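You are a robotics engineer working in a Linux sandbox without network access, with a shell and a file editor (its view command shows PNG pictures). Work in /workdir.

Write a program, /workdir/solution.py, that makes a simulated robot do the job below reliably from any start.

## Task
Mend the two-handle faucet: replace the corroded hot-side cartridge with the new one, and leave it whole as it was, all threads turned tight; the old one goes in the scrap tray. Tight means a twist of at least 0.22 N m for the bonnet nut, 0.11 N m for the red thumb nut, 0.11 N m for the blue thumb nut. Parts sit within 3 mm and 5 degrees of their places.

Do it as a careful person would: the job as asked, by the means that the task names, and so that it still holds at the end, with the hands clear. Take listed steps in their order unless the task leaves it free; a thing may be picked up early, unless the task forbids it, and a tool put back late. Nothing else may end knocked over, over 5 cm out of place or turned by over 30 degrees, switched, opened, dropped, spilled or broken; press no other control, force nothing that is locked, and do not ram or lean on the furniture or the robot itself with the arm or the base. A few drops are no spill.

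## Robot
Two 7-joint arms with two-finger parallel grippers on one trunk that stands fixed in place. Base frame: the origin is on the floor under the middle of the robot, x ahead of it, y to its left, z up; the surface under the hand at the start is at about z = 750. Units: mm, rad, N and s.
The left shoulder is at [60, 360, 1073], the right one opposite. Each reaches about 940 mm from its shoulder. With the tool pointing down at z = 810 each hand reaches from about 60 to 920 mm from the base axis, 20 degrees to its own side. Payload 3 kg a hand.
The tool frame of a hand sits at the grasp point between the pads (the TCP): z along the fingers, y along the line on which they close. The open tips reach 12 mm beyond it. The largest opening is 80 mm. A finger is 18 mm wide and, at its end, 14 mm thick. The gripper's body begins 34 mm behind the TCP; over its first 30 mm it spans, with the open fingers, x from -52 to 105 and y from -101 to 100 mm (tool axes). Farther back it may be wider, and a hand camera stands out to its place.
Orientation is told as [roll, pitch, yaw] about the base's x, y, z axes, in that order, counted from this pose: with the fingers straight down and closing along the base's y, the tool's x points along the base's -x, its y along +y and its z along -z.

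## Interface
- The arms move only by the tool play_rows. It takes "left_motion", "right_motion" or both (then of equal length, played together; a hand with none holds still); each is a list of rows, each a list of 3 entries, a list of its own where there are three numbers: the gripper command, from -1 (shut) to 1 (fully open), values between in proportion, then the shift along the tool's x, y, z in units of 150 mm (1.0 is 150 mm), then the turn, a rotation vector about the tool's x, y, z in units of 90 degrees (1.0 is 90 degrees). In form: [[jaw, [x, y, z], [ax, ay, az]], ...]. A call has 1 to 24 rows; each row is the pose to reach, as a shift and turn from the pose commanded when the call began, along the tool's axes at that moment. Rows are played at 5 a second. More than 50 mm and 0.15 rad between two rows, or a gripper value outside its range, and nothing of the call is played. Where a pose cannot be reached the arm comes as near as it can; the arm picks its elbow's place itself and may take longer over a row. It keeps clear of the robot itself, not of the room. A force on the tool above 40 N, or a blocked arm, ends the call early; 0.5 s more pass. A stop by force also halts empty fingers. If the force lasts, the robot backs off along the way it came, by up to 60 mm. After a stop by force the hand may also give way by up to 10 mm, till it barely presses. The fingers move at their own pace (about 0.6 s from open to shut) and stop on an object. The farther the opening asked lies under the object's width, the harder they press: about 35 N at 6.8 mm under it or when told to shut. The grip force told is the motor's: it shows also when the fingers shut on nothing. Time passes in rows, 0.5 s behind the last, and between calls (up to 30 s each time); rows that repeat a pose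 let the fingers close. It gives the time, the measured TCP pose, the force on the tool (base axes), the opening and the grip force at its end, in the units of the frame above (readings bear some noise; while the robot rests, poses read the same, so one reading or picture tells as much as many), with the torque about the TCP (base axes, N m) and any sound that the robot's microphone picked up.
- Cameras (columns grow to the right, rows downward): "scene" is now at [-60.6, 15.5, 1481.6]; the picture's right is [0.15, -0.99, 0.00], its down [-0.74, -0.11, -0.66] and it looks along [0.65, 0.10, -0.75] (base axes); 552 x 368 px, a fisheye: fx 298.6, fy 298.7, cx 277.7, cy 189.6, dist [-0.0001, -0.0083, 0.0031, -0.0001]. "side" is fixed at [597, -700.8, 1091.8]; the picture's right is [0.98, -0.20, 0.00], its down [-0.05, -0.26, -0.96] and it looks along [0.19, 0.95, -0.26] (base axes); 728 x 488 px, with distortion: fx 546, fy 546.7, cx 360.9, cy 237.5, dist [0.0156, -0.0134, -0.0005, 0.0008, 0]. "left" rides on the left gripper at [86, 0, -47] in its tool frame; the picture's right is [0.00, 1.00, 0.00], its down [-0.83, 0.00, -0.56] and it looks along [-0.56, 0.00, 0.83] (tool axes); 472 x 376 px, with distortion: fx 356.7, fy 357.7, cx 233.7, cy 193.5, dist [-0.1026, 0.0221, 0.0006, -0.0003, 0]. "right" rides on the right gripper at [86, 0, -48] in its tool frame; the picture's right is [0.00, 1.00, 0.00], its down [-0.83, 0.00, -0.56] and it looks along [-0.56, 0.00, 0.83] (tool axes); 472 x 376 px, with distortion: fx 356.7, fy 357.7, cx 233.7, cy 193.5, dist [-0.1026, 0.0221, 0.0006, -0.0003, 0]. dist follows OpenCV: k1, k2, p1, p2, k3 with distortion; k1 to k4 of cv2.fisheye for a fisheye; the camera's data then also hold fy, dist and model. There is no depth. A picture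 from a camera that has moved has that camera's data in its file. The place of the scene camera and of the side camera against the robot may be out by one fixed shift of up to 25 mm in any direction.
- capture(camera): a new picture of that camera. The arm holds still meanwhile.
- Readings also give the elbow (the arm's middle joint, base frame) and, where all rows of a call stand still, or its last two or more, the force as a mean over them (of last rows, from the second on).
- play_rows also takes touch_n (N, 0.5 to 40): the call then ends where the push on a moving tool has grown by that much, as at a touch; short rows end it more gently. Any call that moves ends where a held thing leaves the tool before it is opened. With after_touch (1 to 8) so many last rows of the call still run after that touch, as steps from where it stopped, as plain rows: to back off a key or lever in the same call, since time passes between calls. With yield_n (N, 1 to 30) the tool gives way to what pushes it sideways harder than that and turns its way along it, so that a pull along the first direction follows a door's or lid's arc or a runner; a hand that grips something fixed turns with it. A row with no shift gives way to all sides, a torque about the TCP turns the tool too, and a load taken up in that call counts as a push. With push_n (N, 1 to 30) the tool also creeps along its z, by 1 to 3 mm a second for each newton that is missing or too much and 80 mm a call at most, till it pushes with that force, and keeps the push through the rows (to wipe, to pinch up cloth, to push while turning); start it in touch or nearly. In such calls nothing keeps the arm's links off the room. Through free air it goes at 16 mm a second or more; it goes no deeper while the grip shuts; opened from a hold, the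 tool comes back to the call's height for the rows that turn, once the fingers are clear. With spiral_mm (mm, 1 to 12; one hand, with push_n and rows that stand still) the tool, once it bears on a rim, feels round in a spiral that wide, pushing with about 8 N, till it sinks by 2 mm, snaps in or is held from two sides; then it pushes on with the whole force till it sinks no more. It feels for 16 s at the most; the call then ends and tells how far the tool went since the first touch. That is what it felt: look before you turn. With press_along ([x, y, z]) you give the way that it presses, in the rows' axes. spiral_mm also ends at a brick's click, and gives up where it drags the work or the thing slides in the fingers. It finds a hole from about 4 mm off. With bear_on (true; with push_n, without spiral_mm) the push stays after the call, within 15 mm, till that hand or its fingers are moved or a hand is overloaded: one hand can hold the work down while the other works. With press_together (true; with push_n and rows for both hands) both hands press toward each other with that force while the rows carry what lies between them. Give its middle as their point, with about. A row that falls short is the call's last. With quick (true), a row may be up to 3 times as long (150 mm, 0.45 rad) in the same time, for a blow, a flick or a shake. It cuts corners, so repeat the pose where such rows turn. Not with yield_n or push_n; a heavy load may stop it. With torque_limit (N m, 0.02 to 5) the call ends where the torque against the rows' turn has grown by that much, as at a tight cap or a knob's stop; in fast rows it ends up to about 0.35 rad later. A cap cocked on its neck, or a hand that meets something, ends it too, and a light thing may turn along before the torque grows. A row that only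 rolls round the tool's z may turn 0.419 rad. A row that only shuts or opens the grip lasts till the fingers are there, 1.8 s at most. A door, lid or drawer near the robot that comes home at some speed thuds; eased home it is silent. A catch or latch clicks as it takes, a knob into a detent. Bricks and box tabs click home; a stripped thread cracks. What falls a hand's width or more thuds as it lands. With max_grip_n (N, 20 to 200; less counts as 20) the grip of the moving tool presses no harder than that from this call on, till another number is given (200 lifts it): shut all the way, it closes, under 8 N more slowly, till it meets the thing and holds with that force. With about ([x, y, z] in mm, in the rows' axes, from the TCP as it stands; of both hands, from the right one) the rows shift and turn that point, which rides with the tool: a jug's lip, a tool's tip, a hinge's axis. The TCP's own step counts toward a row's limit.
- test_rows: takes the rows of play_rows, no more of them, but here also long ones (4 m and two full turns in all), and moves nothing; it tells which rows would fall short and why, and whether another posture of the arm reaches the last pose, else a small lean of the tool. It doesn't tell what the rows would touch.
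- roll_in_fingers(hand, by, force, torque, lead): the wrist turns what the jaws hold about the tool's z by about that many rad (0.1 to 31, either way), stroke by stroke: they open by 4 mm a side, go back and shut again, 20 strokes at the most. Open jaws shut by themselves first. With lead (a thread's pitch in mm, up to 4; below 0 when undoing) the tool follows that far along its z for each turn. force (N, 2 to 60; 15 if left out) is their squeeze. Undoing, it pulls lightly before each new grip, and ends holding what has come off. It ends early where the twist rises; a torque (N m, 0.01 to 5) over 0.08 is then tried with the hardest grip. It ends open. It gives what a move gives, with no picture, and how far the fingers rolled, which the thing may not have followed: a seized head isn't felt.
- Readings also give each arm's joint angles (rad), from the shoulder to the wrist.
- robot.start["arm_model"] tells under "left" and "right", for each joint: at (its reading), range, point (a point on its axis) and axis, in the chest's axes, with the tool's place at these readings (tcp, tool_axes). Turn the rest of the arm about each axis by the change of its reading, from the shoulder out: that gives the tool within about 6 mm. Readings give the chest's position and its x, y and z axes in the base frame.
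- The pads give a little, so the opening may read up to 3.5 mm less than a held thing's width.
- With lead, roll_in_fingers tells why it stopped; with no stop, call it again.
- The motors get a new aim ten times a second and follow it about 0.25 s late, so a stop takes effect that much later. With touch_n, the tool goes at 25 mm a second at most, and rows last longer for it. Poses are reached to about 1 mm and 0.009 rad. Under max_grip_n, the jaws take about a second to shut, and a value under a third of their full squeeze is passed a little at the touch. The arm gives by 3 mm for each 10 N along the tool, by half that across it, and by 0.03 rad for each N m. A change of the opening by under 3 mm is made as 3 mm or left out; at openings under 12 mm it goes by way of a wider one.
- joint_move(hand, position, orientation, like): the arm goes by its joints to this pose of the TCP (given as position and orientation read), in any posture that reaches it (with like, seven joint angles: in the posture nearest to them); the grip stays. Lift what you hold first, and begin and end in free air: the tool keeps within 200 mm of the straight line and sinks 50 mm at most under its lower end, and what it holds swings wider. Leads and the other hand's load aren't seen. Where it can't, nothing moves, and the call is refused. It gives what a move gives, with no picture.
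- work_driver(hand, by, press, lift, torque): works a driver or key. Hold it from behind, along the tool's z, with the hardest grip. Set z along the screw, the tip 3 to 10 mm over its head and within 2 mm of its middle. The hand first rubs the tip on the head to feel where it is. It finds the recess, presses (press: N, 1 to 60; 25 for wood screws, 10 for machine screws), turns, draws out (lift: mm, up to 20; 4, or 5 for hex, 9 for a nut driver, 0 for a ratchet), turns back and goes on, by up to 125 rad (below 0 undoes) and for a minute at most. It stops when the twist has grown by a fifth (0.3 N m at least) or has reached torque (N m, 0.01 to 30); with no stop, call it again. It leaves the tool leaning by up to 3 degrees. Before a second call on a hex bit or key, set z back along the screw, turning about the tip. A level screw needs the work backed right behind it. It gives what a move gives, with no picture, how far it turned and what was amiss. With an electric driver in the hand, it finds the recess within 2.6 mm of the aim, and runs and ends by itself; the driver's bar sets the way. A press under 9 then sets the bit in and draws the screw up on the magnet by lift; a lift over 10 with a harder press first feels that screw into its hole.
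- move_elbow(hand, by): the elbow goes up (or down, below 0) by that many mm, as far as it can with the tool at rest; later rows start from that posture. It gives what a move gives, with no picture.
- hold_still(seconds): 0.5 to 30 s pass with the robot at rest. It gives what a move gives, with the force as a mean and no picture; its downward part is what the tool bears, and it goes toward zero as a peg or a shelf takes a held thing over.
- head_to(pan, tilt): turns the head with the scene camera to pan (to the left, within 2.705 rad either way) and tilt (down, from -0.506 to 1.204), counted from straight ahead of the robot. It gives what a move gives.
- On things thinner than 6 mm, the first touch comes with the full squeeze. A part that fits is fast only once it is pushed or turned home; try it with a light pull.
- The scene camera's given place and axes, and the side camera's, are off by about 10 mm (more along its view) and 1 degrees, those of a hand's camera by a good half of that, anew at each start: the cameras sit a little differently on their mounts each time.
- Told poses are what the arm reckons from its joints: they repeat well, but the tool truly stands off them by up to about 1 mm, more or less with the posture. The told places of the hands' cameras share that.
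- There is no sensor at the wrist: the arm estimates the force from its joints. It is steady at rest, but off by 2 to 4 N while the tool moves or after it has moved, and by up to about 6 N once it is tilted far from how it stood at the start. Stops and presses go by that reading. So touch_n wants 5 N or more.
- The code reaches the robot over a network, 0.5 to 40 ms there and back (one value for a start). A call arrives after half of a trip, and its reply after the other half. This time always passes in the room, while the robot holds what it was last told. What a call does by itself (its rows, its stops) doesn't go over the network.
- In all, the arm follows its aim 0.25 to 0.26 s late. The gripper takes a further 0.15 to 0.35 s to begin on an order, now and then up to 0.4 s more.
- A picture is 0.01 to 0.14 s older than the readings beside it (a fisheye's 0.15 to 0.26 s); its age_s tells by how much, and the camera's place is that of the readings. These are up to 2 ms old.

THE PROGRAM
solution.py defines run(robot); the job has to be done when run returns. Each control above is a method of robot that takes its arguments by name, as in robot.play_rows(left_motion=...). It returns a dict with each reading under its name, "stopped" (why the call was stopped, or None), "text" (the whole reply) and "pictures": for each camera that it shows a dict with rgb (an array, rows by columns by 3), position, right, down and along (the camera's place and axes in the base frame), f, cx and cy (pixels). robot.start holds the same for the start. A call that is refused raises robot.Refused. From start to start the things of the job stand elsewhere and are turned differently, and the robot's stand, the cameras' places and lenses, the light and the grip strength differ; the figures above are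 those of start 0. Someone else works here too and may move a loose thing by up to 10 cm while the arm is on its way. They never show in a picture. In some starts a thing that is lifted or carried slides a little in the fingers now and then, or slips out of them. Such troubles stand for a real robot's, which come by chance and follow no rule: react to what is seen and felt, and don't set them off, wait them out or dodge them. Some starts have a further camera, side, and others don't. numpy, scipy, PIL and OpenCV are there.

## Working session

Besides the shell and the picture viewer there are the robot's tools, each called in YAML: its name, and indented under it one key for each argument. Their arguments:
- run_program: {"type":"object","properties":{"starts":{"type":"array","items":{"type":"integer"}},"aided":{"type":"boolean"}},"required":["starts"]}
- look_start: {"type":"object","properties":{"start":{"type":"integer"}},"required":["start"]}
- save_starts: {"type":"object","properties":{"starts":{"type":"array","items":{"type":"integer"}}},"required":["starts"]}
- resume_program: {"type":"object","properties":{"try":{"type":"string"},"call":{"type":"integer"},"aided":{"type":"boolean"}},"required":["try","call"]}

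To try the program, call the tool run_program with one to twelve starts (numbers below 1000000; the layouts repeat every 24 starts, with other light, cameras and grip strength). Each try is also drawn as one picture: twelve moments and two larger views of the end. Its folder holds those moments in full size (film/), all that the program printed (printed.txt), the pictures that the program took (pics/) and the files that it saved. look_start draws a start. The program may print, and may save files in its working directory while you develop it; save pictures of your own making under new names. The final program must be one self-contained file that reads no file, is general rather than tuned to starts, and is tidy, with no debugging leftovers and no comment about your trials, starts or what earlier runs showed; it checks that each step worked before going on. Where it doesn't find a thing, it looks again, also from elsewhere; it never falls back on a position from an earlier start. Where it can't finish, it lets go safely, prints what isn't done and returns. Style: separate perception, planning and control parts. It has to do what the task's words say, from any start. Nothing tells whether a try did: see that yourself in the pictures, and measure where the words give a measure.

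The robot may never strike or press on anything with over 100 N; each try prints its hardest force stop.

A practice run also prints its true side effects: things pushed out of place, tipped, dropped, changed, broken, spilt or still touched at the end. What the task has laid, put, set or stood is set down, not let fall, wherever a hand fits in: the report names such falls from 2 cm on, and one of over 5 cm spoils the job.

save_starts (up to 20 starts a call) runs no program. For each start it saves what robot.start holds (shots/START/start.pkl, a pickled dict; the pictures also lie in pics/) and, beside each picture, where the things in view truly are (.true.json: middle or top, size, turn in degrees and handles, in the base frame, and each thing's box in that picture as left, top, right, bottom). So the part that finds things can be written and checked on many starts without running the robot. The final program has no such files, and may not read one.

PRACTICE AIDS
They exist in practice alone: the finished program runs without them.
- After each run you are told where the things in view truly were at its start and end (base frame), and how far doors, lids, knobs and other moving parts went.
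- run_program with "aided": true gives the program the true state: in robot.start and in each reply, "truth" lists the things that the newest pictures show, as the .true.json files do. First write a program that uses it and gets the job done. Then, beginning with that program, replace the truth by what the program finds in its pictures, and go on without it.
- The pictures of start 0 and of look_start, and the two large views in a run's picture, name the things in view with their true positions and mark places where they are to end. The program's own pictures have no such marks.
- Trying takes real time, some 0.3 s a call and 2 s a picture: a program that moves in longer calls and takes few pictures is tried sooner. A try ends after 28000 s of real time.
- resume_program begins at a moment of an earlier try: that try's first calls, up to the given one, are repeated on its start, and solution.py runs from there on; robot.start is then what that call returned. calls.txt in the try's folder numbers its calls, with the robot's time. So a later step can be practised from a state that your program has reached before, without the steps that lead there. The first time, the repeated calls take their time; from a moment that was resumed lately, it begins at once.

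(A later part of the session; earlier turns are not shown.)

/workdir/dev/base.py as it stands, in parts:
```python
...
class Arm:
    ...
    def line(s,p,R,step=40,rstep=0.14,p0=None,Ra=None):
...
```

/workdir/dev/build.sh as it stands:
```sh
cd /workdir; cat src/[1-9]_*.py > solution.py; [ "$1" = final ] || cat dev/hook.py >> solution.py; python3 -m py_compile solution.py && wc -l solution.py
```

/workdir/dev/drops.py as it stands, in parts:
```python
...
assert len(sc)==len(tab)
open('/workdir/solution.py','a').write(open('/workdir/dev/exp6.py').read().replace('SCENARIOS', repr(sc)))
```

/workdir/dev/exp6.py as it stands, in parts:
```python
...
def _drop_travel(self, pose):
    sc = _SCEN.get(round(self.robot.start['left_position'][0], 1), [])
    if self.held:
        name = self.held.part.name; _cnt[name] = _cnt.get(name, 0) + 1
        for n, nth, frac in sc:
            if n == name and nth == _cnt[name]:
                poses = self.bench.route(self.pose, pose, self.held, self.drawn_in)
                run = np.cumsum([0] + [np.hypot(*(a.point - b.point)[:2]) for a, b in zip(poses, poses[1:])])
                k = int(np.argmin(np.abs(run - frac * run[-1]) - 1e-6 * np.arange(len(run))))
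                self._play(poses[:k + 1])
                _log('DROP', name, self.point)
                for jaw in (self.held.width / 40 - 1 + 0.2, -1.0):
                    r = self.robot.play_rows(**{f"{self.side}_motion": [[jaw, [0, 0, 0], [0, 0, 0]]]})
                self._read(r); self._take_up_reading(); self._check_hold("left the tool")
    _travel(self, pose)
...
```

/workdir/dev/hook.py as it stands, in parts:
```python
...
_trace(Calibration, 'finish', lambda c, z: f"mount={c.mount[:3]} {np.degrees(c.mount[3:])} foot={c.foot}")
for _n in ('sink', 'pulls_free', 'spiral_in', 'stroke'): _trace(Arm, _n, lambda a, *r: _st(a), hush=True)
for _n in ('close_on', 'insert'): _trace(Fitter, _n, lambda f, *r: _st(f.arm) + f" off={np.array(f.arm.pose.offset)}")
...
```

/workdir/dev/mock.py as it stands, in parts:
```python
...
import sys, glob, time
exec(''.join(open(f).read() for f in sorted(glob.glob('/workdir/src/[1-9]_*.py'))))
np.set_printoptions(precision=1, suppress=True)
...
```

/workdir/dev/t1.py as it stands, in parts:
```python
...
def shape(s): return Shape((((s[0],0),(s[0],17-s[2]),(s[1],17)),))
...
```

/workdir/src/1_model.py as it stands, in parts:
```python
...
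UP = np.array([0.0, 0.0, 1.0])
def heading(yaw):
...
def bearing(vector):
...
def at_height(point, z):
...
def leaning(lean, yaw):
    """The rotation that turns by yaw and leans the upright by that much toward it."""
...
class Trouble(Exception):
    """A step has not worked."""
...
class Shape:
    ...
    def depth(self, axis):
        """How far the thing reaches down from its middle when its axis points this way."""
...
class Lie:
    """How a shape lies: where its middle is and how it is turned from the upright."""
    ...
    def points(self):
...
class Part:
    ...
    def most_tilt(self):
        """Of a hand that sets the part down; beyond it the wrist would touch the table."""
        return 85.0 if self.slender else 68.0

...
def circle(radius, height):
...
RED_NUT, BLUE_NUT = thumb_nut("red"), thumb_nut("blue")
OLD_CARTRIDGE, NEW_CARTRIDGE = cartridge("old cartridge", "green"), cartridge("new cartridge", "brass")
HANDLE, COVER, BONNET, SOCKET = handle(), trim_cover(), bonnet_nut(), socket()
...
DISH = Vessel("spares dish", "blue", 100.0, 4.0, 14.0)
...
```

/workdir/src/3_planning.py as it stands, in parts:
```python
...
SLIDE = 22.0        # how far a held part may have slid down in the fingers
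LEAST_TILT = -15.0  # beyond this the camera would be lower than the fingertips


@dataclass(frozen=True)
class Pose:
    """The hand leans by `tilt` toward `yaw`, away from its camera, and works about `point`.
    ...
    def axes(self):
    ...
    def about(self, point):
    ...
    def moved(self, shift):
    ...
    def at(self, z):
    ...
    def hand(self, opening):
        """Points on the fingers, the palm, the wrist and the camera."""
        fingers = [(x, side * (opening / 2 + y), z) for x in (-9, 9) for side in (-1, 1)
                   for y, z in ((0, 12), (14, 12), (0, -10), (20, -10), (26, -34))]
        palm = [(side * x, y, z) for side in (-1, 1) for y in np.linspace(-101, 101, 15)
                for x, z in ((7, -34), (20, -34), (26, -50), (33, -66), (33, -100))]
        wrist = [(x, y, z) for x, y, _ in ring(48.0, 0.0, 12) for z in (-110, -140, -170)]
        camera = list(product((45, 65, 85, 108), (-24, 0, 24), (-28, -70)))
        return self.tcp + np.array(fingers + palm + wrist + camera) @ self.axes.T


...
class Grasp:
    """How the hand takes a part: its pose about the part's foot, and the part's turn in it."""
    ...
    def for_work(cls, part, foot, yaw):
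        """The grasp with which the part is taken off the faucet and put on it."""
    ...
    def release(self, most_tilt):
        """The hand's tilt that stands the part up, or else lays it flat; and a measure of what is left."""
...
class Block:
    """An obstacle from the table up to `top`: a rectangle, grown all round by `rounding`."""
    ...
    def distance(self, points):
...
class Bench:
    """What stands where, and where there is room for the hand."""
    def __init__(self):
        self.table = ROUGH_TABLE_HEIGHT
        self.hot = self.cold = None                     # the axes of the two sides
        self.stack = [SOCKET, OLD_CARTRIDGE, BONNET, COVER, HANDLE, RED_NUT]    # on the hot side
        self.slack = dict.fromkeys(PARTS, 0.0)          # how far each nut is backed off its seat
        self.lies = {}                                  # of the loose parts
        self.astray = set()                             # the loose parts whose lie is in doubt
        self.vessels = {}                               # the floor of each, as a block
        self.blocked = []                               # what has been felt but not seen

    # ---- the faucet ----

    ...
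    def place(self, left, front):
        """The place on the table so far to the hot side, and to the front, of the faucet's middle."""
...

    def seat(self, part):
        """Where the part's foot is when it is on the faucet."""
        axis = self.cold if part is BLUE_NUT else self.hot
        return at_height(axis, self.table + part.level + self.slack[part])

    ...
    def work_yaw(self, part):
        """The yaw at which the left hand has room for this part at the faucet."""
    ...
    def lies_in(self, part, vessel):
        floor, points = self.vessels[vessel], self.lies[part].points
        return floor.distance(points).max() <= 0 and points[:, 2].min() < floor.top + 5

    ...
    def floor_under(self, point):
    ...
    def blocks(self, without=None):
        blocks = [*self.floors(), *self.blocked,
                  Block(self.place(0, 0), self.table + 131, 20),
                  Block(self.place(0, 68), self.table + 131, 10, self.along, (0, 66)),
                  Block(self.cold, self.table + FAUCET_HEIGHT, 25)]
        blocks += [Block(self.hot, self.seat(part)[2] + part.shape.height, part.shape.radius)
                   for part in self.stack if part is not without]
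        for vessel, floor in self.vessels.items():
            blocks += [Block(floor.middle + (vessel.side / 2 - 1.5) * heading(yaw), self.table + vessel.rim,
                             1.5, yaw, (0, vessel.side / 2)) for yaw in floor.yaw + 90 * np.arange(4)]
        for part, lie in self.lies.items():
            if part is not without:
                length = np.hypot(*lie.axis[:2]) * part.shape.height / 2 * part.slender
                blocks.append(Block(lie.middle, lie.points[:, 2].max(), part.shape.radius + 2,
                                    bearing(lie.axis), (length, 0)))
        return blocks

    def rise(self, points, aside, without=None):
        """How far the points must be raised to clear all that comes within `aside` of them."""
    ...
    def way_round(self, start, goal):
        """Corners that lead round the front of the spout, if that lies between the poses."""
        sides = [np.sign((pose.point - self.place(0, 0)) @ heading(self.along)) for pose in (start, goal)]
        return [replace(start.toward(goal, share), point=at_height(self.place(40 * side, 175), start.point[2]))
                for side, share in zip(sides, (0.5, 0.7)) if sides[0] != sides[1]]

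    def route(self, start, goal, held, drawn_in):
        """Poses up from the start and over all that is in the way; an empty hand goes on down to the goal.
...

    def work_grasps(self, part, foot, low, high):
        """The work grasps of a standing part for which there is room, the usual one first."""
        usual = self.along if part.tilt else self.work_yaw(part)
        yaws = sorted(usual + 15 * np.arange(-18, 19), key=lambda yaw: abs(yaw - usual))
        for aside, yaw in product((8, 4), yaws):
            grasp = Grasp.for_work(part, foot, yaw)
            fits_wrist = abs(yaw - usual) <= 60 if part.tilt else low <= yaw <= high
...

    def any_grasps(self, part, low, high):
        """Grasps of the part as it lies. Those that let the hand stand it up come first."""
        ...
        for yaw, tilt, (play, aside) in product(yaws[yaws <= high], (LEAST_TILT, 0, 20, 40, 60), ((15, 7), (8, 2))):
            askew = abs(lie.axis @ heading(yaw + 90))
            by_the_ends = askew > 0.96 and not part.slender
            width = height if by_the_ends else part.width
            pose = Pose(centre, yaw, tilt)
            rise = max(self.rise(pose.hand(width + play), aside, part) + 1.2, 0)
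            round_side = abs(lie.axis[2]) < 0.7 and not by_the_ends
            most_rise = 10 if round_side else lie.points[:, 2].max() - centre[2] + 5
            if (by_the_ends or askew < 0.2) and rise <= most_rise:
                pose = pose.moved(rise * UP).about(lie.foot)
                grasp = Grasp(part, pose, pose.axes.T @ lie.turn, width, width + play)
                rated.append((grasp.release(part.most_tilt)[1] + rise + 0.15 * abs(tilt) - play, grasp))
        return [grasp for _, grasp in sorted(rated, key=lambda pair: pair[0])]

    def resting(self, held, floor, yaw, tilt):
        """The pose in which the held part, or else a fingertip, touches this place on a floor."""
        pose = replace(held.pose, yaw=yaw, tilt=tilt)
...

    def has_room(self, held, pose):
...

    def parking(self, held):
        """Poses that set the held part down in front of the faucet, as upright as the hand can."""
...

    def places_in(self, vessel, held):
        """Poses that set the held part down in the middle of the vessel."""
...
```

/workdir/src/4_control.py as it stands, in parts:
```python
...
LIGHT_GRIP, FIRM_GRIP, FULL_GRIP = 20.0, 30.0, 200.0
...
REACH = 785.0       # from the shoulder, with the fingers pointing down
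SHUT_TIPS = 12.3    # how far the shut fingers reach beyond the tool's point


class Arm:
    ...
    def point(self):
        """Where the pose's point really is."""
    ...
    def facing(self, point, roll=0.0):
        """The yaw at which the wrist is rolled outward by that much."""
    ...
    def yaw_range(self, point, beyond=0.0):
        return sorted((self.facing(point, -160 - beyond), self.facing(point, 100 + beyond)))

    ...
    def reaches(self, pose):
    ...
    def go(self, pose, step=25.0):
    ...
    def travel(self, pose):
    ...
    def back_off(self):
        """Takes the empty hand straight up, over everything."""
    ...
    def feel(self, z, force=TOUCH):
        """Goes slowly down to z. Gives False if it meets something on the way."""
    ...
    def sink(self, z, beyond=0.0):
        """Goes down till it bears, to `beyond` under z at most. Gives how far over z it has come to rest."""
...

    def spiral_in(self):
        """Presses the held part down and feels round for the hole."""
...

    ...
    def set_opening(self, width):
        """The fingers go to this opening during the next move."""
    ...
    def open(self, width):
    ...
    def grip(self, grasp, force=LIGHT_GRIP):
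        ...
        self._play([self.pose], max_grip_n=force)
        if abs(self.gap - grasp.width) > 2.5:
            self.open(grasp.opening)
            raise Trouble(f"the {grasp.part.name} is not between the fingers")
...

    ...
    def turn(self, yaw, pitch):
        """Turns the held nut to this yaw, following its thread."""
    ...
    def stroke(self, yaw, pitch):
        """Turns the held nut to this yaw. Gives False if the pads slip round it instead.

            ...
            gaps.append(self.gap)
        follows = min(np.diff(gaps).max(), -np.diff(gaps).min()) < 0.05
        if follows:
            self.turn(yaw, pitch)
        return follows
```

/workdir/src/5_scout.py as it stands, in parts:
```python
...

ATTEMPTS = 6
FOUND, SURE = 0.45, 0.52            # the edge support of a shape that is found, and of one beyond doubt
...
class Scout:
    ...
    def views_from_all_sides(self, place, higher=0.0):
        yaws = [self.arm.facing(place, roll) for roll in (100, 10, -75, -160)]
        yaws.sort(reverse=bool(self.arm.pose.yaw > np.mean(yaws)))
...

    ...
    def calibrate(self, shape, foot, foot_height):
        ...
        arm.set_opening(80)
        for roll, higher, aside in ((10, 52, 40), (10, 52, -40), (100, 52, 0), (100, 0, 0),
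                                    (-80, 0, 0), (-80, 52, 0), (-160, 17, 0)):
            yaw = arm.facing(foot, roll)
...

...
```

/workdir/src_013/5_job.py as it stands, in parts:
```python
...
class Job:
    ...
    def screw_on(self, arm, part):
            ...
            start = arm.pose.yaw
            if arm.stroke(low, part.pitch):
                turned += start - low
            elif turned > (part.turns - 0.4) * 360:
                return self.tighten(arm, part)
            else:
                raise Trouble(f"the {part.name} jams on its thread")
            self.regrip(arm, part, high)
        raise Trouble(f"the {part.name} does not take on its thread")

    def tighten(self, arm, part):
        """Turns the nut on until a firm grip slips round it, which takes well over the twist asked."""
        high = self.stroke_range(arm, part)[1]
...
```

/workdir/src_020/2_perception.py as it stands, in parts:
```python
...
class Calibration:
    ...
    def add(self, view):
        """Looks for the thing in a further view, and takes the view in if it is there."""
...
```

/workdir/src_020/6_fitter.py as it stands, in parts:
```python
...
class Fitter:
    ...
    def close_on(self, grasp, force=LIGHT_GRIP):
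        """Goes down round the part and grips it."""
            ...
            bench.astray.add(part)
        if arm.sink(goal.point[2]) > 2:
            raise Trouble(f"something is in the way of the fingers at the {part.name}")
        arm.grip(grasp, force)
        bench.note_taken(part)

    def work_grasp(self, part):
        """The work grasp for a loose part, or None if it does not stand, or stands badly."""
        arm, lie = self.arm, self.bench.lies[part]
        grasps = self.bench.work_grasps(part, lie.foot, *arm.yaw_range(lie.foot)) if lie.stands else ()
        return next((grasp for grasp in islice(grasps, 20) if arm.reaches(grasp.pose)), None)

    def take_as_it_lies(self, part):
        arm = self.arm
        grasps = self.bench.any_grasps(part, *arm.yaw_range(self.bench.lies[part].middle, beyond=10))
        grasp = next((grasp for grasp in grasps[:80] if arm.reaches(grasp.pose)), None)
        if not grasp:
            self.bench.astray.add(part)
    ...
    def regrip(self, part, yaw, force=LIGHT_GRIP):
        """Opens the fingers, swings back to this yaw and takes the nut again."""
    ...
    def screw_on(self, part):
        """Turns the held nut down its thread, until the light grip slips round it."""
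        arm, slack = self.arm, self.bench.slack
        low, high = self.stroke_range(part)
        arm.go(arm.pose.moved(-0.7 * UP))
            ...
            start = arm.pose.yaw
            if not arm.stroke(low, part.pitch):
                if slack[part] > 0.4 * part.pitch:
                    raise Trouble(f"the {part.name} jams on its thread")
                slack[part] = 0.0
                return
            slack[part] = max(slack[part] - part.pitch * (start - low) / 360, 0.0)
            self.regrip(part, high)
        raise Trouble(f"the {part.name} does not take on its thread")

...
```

View /tmp/a.png

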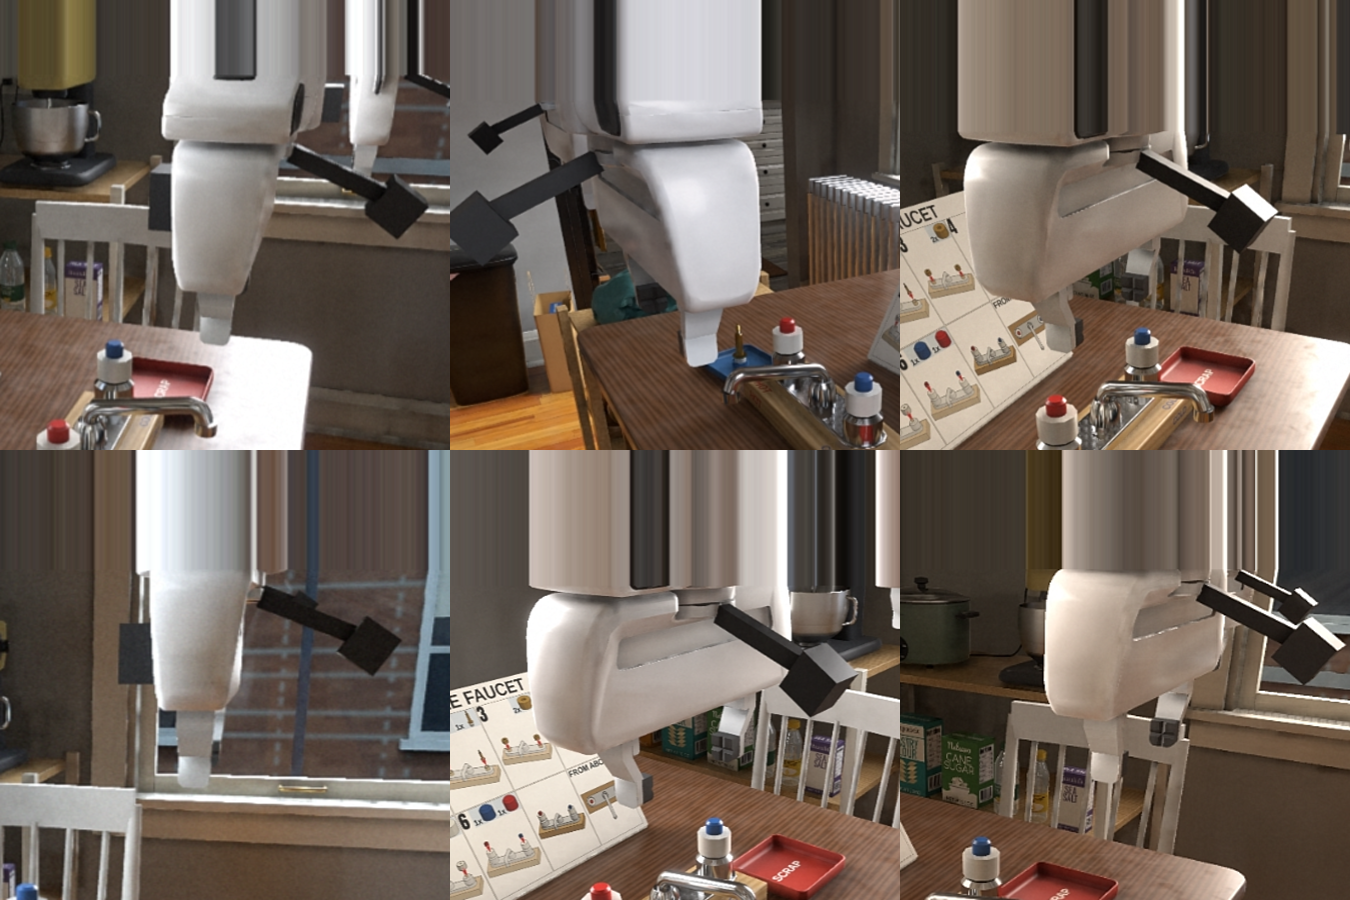

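```bash
cd /workdir; python3 - <<'E'
def sub(f,a,b):
    s=open(f).read(); assert s.count(a)==1,(f,a,s.count(a)); open(f,'w').write(s.replace(a,b))
f='src/1_model.py'
sub(f,'''        """Of a hand that sets the part down; beyond it the wrist would touch the table."""
        return 85.0 if self.slender else 68.0''','''        """Of a hand that sets the part down; beyond it the gripper's body would keep it off the table."""
        return 85.0 if self.slender else 60.0''')
f='src/3_planning.py'
sub(f,'''        """Points on the fingers, the palm, the wrist and the camera."""
        fingers = [(x, side * (opening / 2 + y), z) for x in (-9, 9) for side in (-1, 1)
                   for y, z in ((0, 12), (14, 12), (0, -10), (20, -10), (26, -34))]
''','''        """Points on the fingers, the palm, the wrist, the camera and the box opposite it."""
        fingers = [(x, side * (opening / 2 + y), z) for x in (-9, 9) for side in (-1, 1)
                   for y, z in ((0, 12), (14, 12), (0, 1), (16, 1), (0, -10), (20, -10), (26, -34))]
''')
sub(f,'''        camera = list(product((45, 65, 85, 108), (-24, 0, 24), (-28, -70)))
        return self.tcp + np.array(fingers + palm + wrist + camera) @ self.axes.T
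''','''        camera = [(x, y, z) for y in (-18, 0, 18)
                  for x, z in ((48, -72), (64, -46), (76, -36), (89, -26), (99, -39), (108, -52))]
        box = list(product((-38, -52), (-22, -7, 7, 22), (-44, -90)))
        return self.tcp + np.array(fingers + palm + wrist + camera + box) @ self.axes.T
''')
sub(f,'''        self.blocked = []                               # what has been felt but not seen
''','''        self.blocked = []                               # what has been felt but not seen
        self.barred = []                                # the grasps' poses that the hand could not get to
''')
sub(f,'''        return floor.distance(points).max() <= 0 and points[:, 2].min() < floor.top + 5''',
'''        return floor.distance(points).max() < 8 and points[:, 2].min() < floor.top + 5''')
sub(f,'''        blocks += [Block(self.hot, self.seat(part)[2] + part.shape.height, part.shape.radius)
                   for part in self.stack if part is not without]
''','''        blocks += [Block(self.hot, self.seat(part)[2] + height, radius)
                   for part in self.stack if part is not without for radius, height in part.shape.rings]
''')
sub(f,'''    def work_grasps(self, part, foot, low, high):''','''    def is_barred(self, pose):
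        return any(np.abs(pose.hand(0) - other.hand(0)).max() < 30 for other in self.barred)

    def work_grasps(self, part, foot, low, high):''')
sub(f,'''            askew = abs(lie.axis @ heading(yaw + 90))
            by_the_ends = askew > 0.96 and not part.slender
            width = height if by_the_ends else part.width
            pose = Pose(centre, yaw, tilt)
''','''            askew = abs(lie.axis @ heading(yaw + 90))
            by_the_ends = askew > 0.9 and not part.slender
            if askew > (0.2 if part.slender else 0.5) and not by_the_ends:
                continue
            least = height if by_the_ends else part.width
            width = least if part.slender else max(least, np.ptp(lie.points @ heading(yaw + 90)))
            pose = Pose(centre, yaw, tilt)
''')
sub(f,'''            most_rise = 10 if round_side else lie.points[:, 2].max() - centre[2] + 5
            if (by_the_ends or askew < 0.2) and rise <= most_rise:
                pose = pose.moved(rise * UP).about(lie.foot)
                grasp = Grasp(part, pose, pose.axes.T @ lie.turn, width, width + play)
                rated.append((grasp.release(part.most_tilt)[1] + rise + 0.15 * abs(tilt) - play, grasp))
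''','''            if rise <= (10 if round_side else lie.points[:, 2].max() - centre[2] + 5):
                pose = pose.moved(rise * UP).about(lie.foot)
                grasp = Grasp(part, pose, pose.axes.T @ lie.turn, width, min(width + play, 80))
                flaws = rise + 0.15 * abs(tilt) + 3 * (width - least) - play
                rated.append((grasp.release(part.most_tilt)[1] + flaws, grasp))
''')
s=open(f).read()
a=s.index('    def parking(self, held):'); b=s.index('    def places_in(')
s=s[:a]+'''    def parking_yaws(self, held, tilt):
        """A steep hand leans toward the table's edge. A part that must lie is laid with its top that way."""
        if tilt > STEEP:
            return self.along - np.array([240, 215])
        lie = held.lie(replace(held.pose, tilt=tilt))
        if lie.lean > 45:
            return (held.pose.yaw + self.along + np.array([270, 225, 315]) - bearing(lie.axis)) % 360 - 180
        return [self.along if held.part.tilt else self.work_yaw(held.part)]

    def parking(self, held):
        """Poses that set the held part down in front of the faucet, as upright as the hand can."""
        part = held.part
        tilt, _ = held.release(part.most_tilt)
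        hot_side, cold_side = (product((165, 180) if tilt > STEEP else (135, 158, 180), lefts)
                               for lefts in (range(140, 341, 10), range(-100, -231, -10)))
        places = [*cold_side, *hot_side] if part is OLD_CARTRIDGE else [*hot_side, *cold_side]
        for yaws in (self.parking_yaws(held, tilt), [held.pose.yaw]):
            for (front, left), yaw in product(places, yaws):
                floor = self.place(left, front)
                pose, later = self.resting(held, floor, yaw, tilt), Grasp.for_work(part, floor, yaw)
                if self.has_room(held, pose) and (tilt > STEEP or self.has_room(later, later.pose)):
                    yield pose

'''+s[b:]
open(f,'w').write(s)
sub(f,'''LEAST_TILT = -15.0  # beyond this the camera would be lower than the fingertips
''','''LEAST_TILT = -15.0  # beyond this the camera would be lower than the fingertips
STEEP = 45.0        # and beyond this, the gripper's body
''')
f='src/4_control.py'
sub(f,"self.facing(point, -160 - beyond), self.facing(point, 100 + beyond)","self.facing(point, -175 - beyond), self.facing(point, 90 + beyond)")
sub(f,'''        if abs(self.gap - grasp.width) > 2.5:
''','''        if not min(grasp.width, grasp.part.width) - 2.5 < self.gap < grasp.width + 2.5:
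''')
sub(f,'''        follows = min(np.diff(gaps).max(), -np.diff(gaps).min()) < 0.05
        if follows:
            self.turn(yaw, pitch)
        return follows''','''        slips = np.ptp(gaps) > 0.013 * self.held.width and np.diff(gaps).max() > 0
        if not slips:
            self.turn(yaw, pitch)
        return not slips''')
f='src/5_scout.py'
sub(f,"for roll in (100, 10, -75, -160)]","for roll in (80, 0, -85, -170)]")
sub(f,'''((10, 52, 40), (10, 52, -40), (100, 52, 0), (100, 0, 0),
                                    (-80, 0, 0), (-80, 52, 0), (-160, 17, 0)):''','''((10, 52, 40), (10, 52, -40), (95, 52, 0), (95, 0, 0),
                                    (-85, 0, 0), (-85, 52, 0), (-170, 17, 0)):''')
f='src/6_fitter.py'
sub(f,'''        if arm.sink(goal.point[2]) > 2:
''','''        if arm.sink(goal.point[2]) > 2:
            bench.barred.append(goal)
''')
sub(f,'''    def work_grasp(self, part):
        """The work grasp for a loose part, or None if it does not stand, or stands badly."""
        arm, lie = self.arm, self.bench.lies[part]
        grasps = self.bench.work_grasps(part, lie.foot, *arm.yaw_range(lie.foot)) if lie.stands else ()
        return next((grasp for grasp in islice(grasps, 20) if arm.reaches(grasp.pose)), None)

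    def take_as_it_lies(self, part):
        arm = self.arm
        grasps = self.bench.any_grasps(part, *arm.yaw_range(self.bench.lies[part].middle, beyond=10))
        grasp = next((grasp for grasp in grasps[:80] if arm.reaches(grasp.pose)), None)
''','''    def first_possible(self, grasps):
        open_grasps = (grasp for grasp in grasps if not self.bench.is_barred(grasp.pose))
        return next((grasp for grasp in islice(open_grasps, 60) if self.arm.reaches(grasp.pose)), None)

    def work_grasp(self, part):
        """The work grasp for a loose part, or None if it does not stand, or stands badly."""
        lie = self.bench.lies[part]
        yaws = self.arm.yaw_range(lie.foot)
        return self.first_possible(self.bench.work_grasps(part, lie.foot, *yaws)) if lie.stands else None

    def take_as_it_lies(self, part):
        yaws = self.arm.yaw_range(self.bench.lies[part].middle, beyond=20)
        grasp = self.first_possible(self.bench.any_grasps(part, *yaws))
''')
sub(f,'''        """Turns the held nut down its thread, until the light grip slips round it."""
        arm, slack = self.arm, self.bench.slack
''','''        """Turns the held nut down its thread, until the fingers slip round it on its seat."""
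        arm, slack, force = self.arm, self.bench.slack, LIGHT_GRIP
''')
sub(f,'''            if not arm.stroke(low, part.pitch):
                if slack[part] > 0.4 * part.pitch:
                    raise Trouble(f"the {part.name} jams on its thread")
                slack[part] = 0.0
                return
            slack[part] = max(slack[part] - part.pitch * (start - low) / 360, 0.0)
            self.regrip(part, high)
''','''            if arm.stroke(low, part.pitch):
                slack[part] = max(slack[part] - part.pitch * (start - low) / 360, 0.0)
            elif slack[part] < 0.4 * part.pitch:
                slack[part] = 0.0
                return
            elif force == LIGHT_GRIP:
                force = FIRM_GRIP
            else:
                raise Trouble(f"the {part.name} jams on its thread")
            self.regrip(part, high, force)
''')
E
for s in 0 1 2 3 4; do python3 dev/mock.py $s 0 | tail -9; done 2>&1 | head -60
```

```text
  set red thumb nut [638.  200.  758.5] lean 0 yaw 0 tilt 0->0
  set handle [638.  270.  763.2] lean 0 yaw 0 tilt 0->0
  set trim cover [638.  340.  766.6] lean 0 yaw 90 tilt 40->40
  set bonnet nut [638. 400. 759.] lean 0 yaw 90 tilt 40->40
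  set old cartridge [638.  -90.  785.8] lean 0 yaw -90 tilt 0->0
  set old cartridge [ 740.  -180.   789.8] lean 0 yaw 0 tilt 0->0
The faucet is mended and the old cartridge is in the scrap tray.
sim 696 calls 555 cpu 3
  set red thumb nut [638.  100.  758.5] lean 0 yaw 0 tilt 0->0
  set handle [638.  170.  763.2] lean 0 yaw 0 tilt 0->0
  set trim cover [638.  240.  766.6] lean 0 yaw 90 tilt 40->40
  set bonnet nut [638. 300. 759.] lean 0 yaw 90 tilt 40->40
  set old cartridge [ 638.  -190.   785.8] lean 0 yaw -90 tilt 0->0
  set old cartridge [ 740.  -280.   789.8] lean 0 yaw 0 tilt 0->0
The faucet is mended and the old cartridge is in the scrap tray.
sim 695 calls 555 cpu 2
  set red thumb nut [638.  150.  758.5] lean 0 yaw 0 tilt 0->0
  set handle [638.  220.  763.2] lean 0 yaw 0 tilt 0->0
  set trim cover [638.  290.  766.6] lean 0 yaw 90 tilt 40->40
  set bonnet nut [638. 350. 759.] lean 0 yaw 90 tilt 40->40
  set old cartridge [ 638.  -140.   785.8] lean 0 yaw -90 tilt 0->0
  set old cartridge [ 740.  -230.   789.8] lean 0 yaw 0 tilt 0->0
The faucet is mended and the old cartridge is in the scrap tray.
sim 695 calls 555 cpu 2
  set red thumb nut [638.  250.  758.5] lean 0 yaw 0 tilt 0->0
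  set handle [638.  320.  763.2] lean 0 yaw 0 tilt 0->0
  set trim cover [638.  390.  766.6] lean 0 yaw 90 tilt 40->40
  set bonnet nut [638. 450. 759.] lean 0 yaw 90 tilt 40->40
  set old cartridge [638.  -40.  785.8] lean 0 yaw -90 tilt 0->0
  set old cartridge [ 740.  -130.   789.8] lean 0 yaw 0 tilt 0->0
The faucet is mended and the old cartridge is in the scrap tray.
sim 692 calls 555 cpu 2
  set red thumb nut [638.  300.  758.5] lean 0 yaw 0 tilt 0->0
  set handle [638.  370.  763.2] lean 0 yaw 0 tilt 0->0
  set trim cover [638.  440.  766.6] lean 0 yaw 90 tilt 40->40
  set bonnet nut [638. 500. 759.] lean 0 yaw 90 tilt 40->40
  set old cartridge [638.   10.  785.8] lean 0 yaw -90 tilt 0->0
  set old cartridge [740.  -80.  789.8] lean 0 yaw 0 tilt 0->0
The faucet is mended and the old cartridge is in the scrap tray.
sim 692 calls 555 cpu 2
```

```bash
cd /workdir; sed -i 's/self.facing(point, -175 - beyond)/self.facing(point, -180 - beyond)/' src/4_control.py; nproc; mkdir -p /tmp/mk; seq 100 199 | xargs -P 8 -I{} sh -c 'OMP_NUM_THREADS=1 python3 dev/mock.py {} 0.1 > /tmp/mk/{}.txt 2>&1'; grep -l "Not done\|Traceback" /tmp/mk/*.txt | wc -l; cat /tmp/mk/*.txt | grep -c drop; for f in $(grep -l "Not done\|Traceback" /tmp/mk/*.txt); do echo $f $(( $(basename $f .txt) % 5 )); grep -B2 -m1 -E "cannot get|no place|does not stand|Traceback|not allowed" $f | grep -v "slipped" | cut -c1-150; done
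```

```text
2
19
114
/tmp/mk/106.txt 1
   drop new cartridge [793.9  98.1 795.3] 99 144
While trying to fit the new cartridge: the fingers cannot get at the new cartridge.
/tmp/mk/122.txt 2
   drop new cartridge [686.2 112.3 759.3] 99 -27
While trying to fit the new cartridge: the fingers cannot get at the new cartridge.
/tmp/mk/131.txt 1
   drop old cartridge [ 650.1 -138.4  759.3] 99 -39
While trying to take off the old cartridge: the fingers cannot get at the old cartridge.
/tmp/mk/142.txt 2
   drop red thumb nut [752.8  53.7 810.5] 0 0
While trying to fit the red thumb nut: the fingers cannot get at the red thumb nut.
/tmp/mk/147.txt 2
   drop trim cover [713.9  77.8 766.6] 180 45
While trying to fit the trim cover: the fingers cannot get at the trim cover.
/tmp/mk/150.txt 0
   drop red thumb nut [702.6 168.1 760.7] 90 -78
While trying to take off the red thumb nut: the fingers cannot get at the red thumb nut.
/tmp/mk/154.txt 4
   drop red thumb nut [709.4 190.7 760.7] 90 -53
While trying to fit the red thumb nut: the fingers cannot get at the red thumb nut.
/tmp/mk/156.txt 1
   drop red thumb nut [784.4 123.2 758.5] 180 64
While trying to fit the red thumb nut: the fingers cannot get at the red thumb nut.
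/tmp/mk/159.txt 4
   drop red thumb nut [698.6 244.3 758.5] 0 0
While trying to fit the red thumb nut: the fingers cannot get at the red thumb nut.
/tmp/mk/160.txt 0
   drop new cartridge [778.6 166.1 811.3] 99 166
While trying to fit the new cartridge: the fingers cannot get at the new cartridge.
/tmp/mk/164.txt 4
   drop new cartridge [699.6 262.6 759.3] 99 -123
While trying to fit the new cartridge: the fingers cannot get at the new cartridge.
/tmp/mk/168.txt 3
   drop handle [831.4 229.7 771.6] 90 -151
While trying to fit the handle: the fingers cannot get at the handle.
/tmp/mk/172.txt 2
   drop handle [705.7 127.1 763.2] 180 -101
While trying to fit the handle: the fingers cannot get at the handle.
/tmp/mk/173.txt 3
   drop red thumb nut [785.9 170.5 812.7] 90 -179
While trying to fit the red thumb nut: the fingers cannot get at the red thumb nut.
/tmp/mk/174.txt 4
   drop red thumb nut [770.6 226.1 810.5] 180 127
While trying to fit the red thumb nut: the fingers cannot get at the red thumb nut.
/tmp/mk/179.txt 4
   drop red thumb nut [748.6 219.3 812.7] 90 115
While trying to fit the red thumb nut: the fingers cannot get at the red thumb nut.
/tmp/mk/188.txt 3
   drop red thumb nut [835.  160.8 758.5] 180 96
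While trying to fit the red thumb nut: the fingers cannot get at the red thumb nut.
/tmp/mk/193.txt 3
   drop old cartridge [702.7  73.9 759.3] 99 174
While trying to take off the old cartridge: the fingers cannot get at the old cartridge.
/tmp/mk/197.txt 2
   drop new cartridge [702.8 127.8 759.3] 99 46
While trying to fit the new cartridge: the fingers cannot get at the new cartridge.
```

```bash
cd /workdir; cat > dev/cover.py <<'E'
"""Share of random lies near the faucet for which the planner has a grasp."""
import sys, glob, time
exec(''.join(open(f).read() for f in sorted(glob.glob('/workdir/src/[1-9]_*.py'))))
if len(sys.argv)>1: exec(open(sys.argv[1]).read())
rng=np.random.default_rng(0)
img=np.full((700,900,3),255,np.uint8)
def px(p): return (int((330-p[1])*2.5),int((880-p[0])*2.5))
stack=[SOCKET,OLD_CARTRIDGE,BONNET,COVER,HANDLE,RED_NUT]
t0=time.process_time(); tot=[]
for part,col in ((RED_NUT,(0,0,255)),(HANDLE,(128,128,128)),(COVER,(255,0,0)),(BONNET,(0,160,200)),(OLD_CARTRIDGE,(0,160,0))):
    b=Bench(); b.hot=np.array([773.,162,866]); b.cold=np.array([773.,-42,866]); b.stack=stack[:stack.index(part)]
    b.vessels[DISH]=Block(np.array([764.,305,754]),754,0,10,(50,50))
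    ok=0;n=60
    for k in range(n):
        b.lies={}
        lean=rng.choice([0,99,99,99] if part.slender else [0,90,90,180]); turn=leaning(lean,rng.uniform(0,360)) if lean else np.eye(3)
        while True:
            f=b.floor_under(np.array([735.,180,0])+np.append(rng.normal(0,45,2),0)); lie=Lie(part.shape,f+part.shape.depth(turn[:,2])*UP,turn)
            if b.rise(lie.points+UP,0)<0: break
        b.lies[part]=lie
        fa=bearing(lie.middle-(60,360,0))
        g=bool(b.any_grasps(part,fa-200,fa+110)); ok+=g
        if not g and hasattr(b,'nudges'):
            h=bool(b.nudges(part,fa-200,fa+110))
        else: h=False
        cv2.circle(img,px(lie.middle),3 if g else 9,col,-1 if not h else 2)
        if not g and not lie.stands: cv2.line(img,px(lie.middle),px(lie.middle+15*lie.axis),col,2)
    print(part.name,ok/n); tot.append(ok/n)
print(np.mean(tot),'cpu per plan',(time.process_time()-t0)/300)
cv2.rectangle(img,px((718,210)),px((828,-90)),(0,0,0),1); cv2.circle(img,px((773,162)),60,(0,0,0),1); cv2.line(img,px((773,60)),px((640,60)),(0,0,0),8)
cv2.imwrite('/tmp/a.png',img)
E
python3 dev/cover.py
```

```text
red thumb nut 0.5
handle 0.7833333333333333
trim cover 0.6833333333333333
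bonnet nut 0.6666666666666666
old cartridge 0.4166666666666667
0.61 cpu per plan 0.16449224398333334
```

View /tmp/a.png

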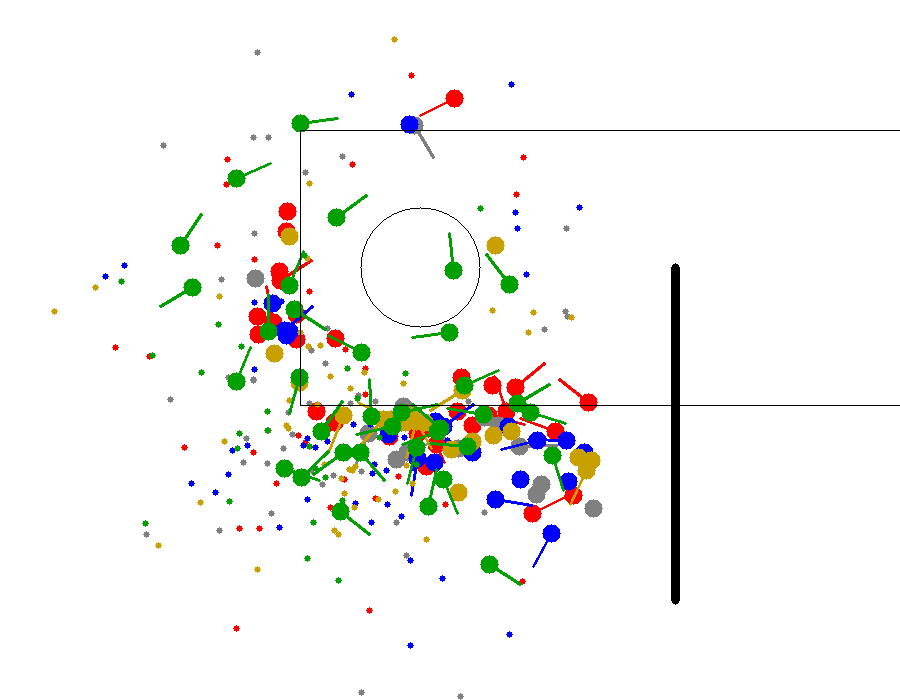

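```bash
cd /workdir; cat > /tmp/ext.py <<'E'
def nudges(self, part, low, high):
    lie = self.lies[part]
    top = at_height(lie.middle, lie.points[:, 2].max())
    way = 50 * heading(bearing(self.place(200, 120) - top))
    for tilt, yaw in product((0, LEAST_TILT, 15, 30, 45), np.arange(low, high, 10)):
        pose = Pose(top, yaw, tilt, (0.0, 0.0, 12.3))
        pts = lambda s: pose.moved(s * way).hand(0)
        if all(self.rise(pts(s), 3, part) < MARGIN for s in (0, .33, .66, 1)): return [pose]
    return []
Bench.nudges = nudges
MARGIN=-3
E
sed -i 's/        cv2.circle(img,px(lie.middle),3 if g/        ok+=h*1j\n        cv2.circle(img,px(lie.middle),3 if g/' dev/cover.py; python3 dev/cover.py /tmp/ext.py
```

```text
red thumb nut (0.5+0.13333333333333333j)
handle (0.7833333333333333+0.11666666666666667j)
trim cover (0.6833333333333333+0.21666666666666667j)
bonnet nut (0.6666666666666666+0.15j)
old cartridge (0.4166666666666667+0.38333333333333336j)
(0.61+0.2j) cpu per plan 0.21966473871666664
```

View /tmp/a.png

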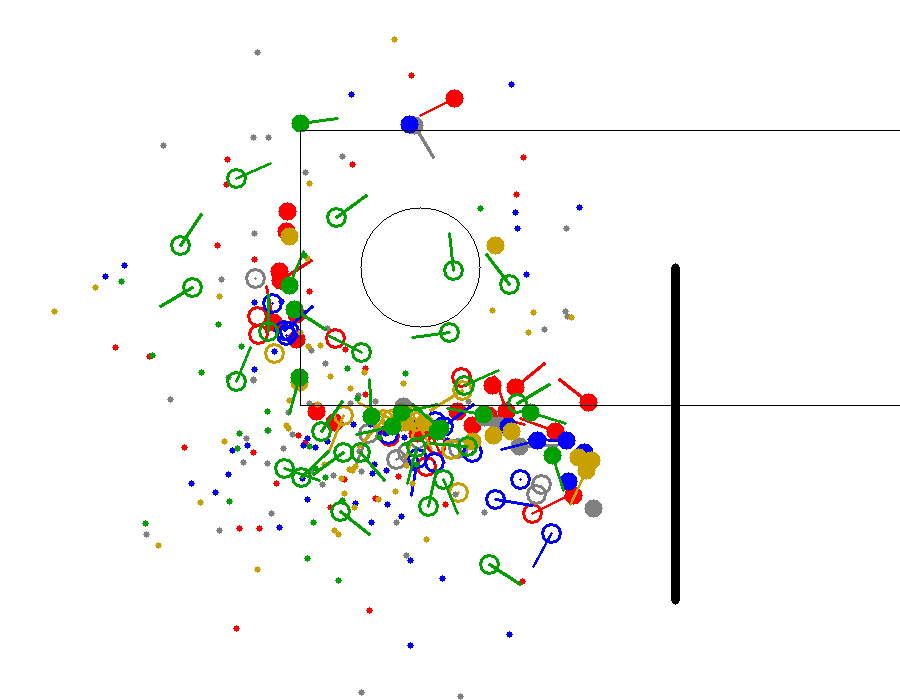

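```bash
cd /workdir; python3 - <<'E'
def sub(f,a,b):
    s=open(f).read(); assert s.count(a)==1,(f,a,s.count(a)); open(f,'w').write(s.replace(a,b))
f='src/3_planning.py'
sub(f,'''STEEP = 45.0        # and beyond this, the gripper's body
''','''STEEP = 45.0        # and beyond this, the gripper's body
SHUT_TIPS = 12.3    # how far the shut fingers reach beyond the tool's point
''')
sub(f,'''    def resting(self, held, floor, yaw, tilt):''','''    def drags(self, part, low, high):
        """Pairs of poses between which the shut fingertips can draw the part toward the open table."""
        lie = self.lies[part]
        top = at_height(lie.middle, lie.points[:, 2].max())
        way = 50 * heading(bearing(self.place(180 * self.side_of(top), 135) - top))
        for tilt, yaw in product((0, LEAST_TILT, 15, 30, 45), np.arange(low, high, 10)):
            poses = [Pose(top + share * way, yaw, tilt, (0.0, 0.0, SHUT_TIPS)) for share in np.linspace(0, 1, 4)]
            if all(self.rise(pose.hand(0), 3, part) < -3 for pose in poses):
                yield poses[0], poses[-1]

    def resting(self, held, floor, yaw, tilt):''')
sub(f,'''        """The pose in which the held part, or else a fingertip, touches this place on a floor."""''',
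'''        """The pose in which the held part, or else the hand, touches this place on a floor."""''')
sub(f,'''    def seat(self, part):''','''    def side_of(self, point):
        """1 on the hot side of the spout, -1 on the cold side."""
        return np.sign((point - self.place(0, 0)) @ heading(self.along))

    def seat(self, part):''')
sub(f,'''        sides = [np.sign((pose.point - self.place(0, 0)) @ heading(self.along)) for pose in (start, goal)]
''','''        sides = [self.side_of(pose.point) for pose in (start, goal)]
''')
f='src/4_control.py'
sub(f,'''SHUT_TIPS = 12.3    # how far the shut fingers reach beyond the tool's point
''','')
sub(f,'''    def spiral_in(self):''','''    def drag(self, start, end):
        """Bears with the shut fingertips on what lies under the start, and draws it toward the end."""
        self.set_opening(0)
        self.travel(start.moved(10 * UP))
        if not self.feel(start.point[2] - 12):
            self.go(self.pose.moved(-2 * UP))
            self.go(end.at(self.pose.point[2]), step=3)
        self.back_off()

    def spiral_in(self):''')
f='src/6_fitter.py'
sub(f,'''    def take_as_it_lies(self, part):
        yaws = self.arm.yaw_range(self.bench.lies[part].middle, beyond=20)
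        grasp = self.first_possible(self.bench.any_grasps(part, *yaws))
        if not grasp:
            self.bench.astray.add(part)
            raise Trouble(f"the fingers cannot get at the {part.name}")
        self.close_on(grasp)
''','''    def take_as_it_lies(self, part):
        """Grips the part anyhow. If it lies hemmed in, it is drawn out instead, for the next attempt."""
        arm, bench = self.arm, self.bench
        yaws = arm.yaw_range(bench.lies[part].middle, beyond=20)
        grasp = self.first_possible(bench.any_grasps(part, *yaws))
        if not grasp:
            bench.astray.add(part)
            drag = next((drag for drag in bench.drags(part, *yaws) if arm.reaches(drag[0])), None)
            if drag:
                arm.drag(*drag)
            raise Trouble(f"the fingers could not get round the {part.name}")
        self.close_on(grasp)
''')
f='src/5_scout.py'
sub(f,"ATTEMPTS = 6","ATTEMPTS = 8")
f='dev/exp6.py'
sub(f,'''                poses = self.bench.route(self.pose, pose, self.held, self.drawn_in)
''','''                if isinstance(frac, tuple): pose, frac = replace(self.pose, point=at_height(self.bench.hot, 750) + (*frac, 0)), 1.0
                poses = self.bench.route(self.pose, pose, self.held, self.drawn_in)
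''')
f='dev/hook.py'
sub(f,"'spiral_in', 'stroke')","'spiral_in', 'stroke', 'drag')")
E
grep -n "ATTEMPTS" src/*.py; python3 dev/mock.py 5 0 | tail -2; python3 dev/mock.py 122 0.1 | tail -5
```

```text
src/5_scout.py:7:ATTEMPTS = 8
src/5_scout.py:64:        for _ in range(ATTEMPTS):
src/6_fitter.py:55:        for _ in range(ATTEMPTS):
src/6_fitter.py:81:        for pose in islice(filter(arm.reaches, poses), ATTEMPTS):
src/6_fitter.py:156:        for _ in range(2 * ATTEMPTS):
src/6_fitter.py:222:        for _ in range(ATTEMPTS):
src/7_job.py:74:        for attempt in range(ATTEMPTS):
The faucet is mended and the old cartridge is in the scrap tray.
sim 677 calls 540 cpu 2
While trying to fit the new cartridge: the fingers could not get round the new cartridge.
While trying to fit the new cartridge: the fingers could not get round the new cartridge.
While trying to fit the new cartridge: the fingers could not get round the new cartridge.
Not done: fit the new cartridge; fit the bonnet nut; fit the trim cover; fit the handle; fit the red thumb nut; make sure that the blue thumb nut is tight.
sim 678 calls 464 cpu 2
```

save_starts:
  starts: [72,73,74,75,76,77,78,79,80,81,82,83]

```text
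shots/72: start.pkl, pics/000_scene.true.json, pics/000_right.true.json, pics/000_left.true.json, pics/000_side.true.json
shots/73: start.pkl, pics/000_scene.true.json, pics/000_right.true.json, pics/000_left.true.json, pics/000_side.true.json
shots/74: start.pkl, pics/000_scene.true.json, pics/000_right.true.json, pics/000_left.true.json, pics/000_side.true.json
shots/75: start.pkl, pics/000_scene.true.json, pics/000_right.true.json, pics/000_left.true.json, pics/000_side.true.json
shots/76: start.pkl, pics/000_scene.true.json, pics/000_right.true.json, pics/000_left.true.json, pics/000_side.true.json
shots/77: start.pkl, pics/000_scene.true.json, pics/000_right.true.json, pics/000_left.true.json, pics/000_side.true.json
shots/78: start.pkl, pics/000_scene.true.json, pics/000_right.true.json, pics/000_left.true.json, pics/000_side.true.json
shots/79: start.pkl, pics/000_scene.true.json, pics/000_right.true.json, pics/000_left.true.json, pics/000_side.true.json
shots/80: start.pkl, pics/000_scene.true.json, pics/000_right.true.json, pics/000_left.true.json, pics/000_side.true.json
shots/81: start.pkl, pics/000_scene.true.json, pics/000_right.true.json, pics/000_left.true.json, pics/000_side.true.json
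shots/82: start.pkl, pics/000_scene.true.json, pics/000_right.true.json, pics/000_left.true.json, pics/000_side.true.json
shots/83: start.pkl, pics/000_scene.true.json, pics/000_right.true.json, pics/000_left.true.json, pics/000_side.true.json
```

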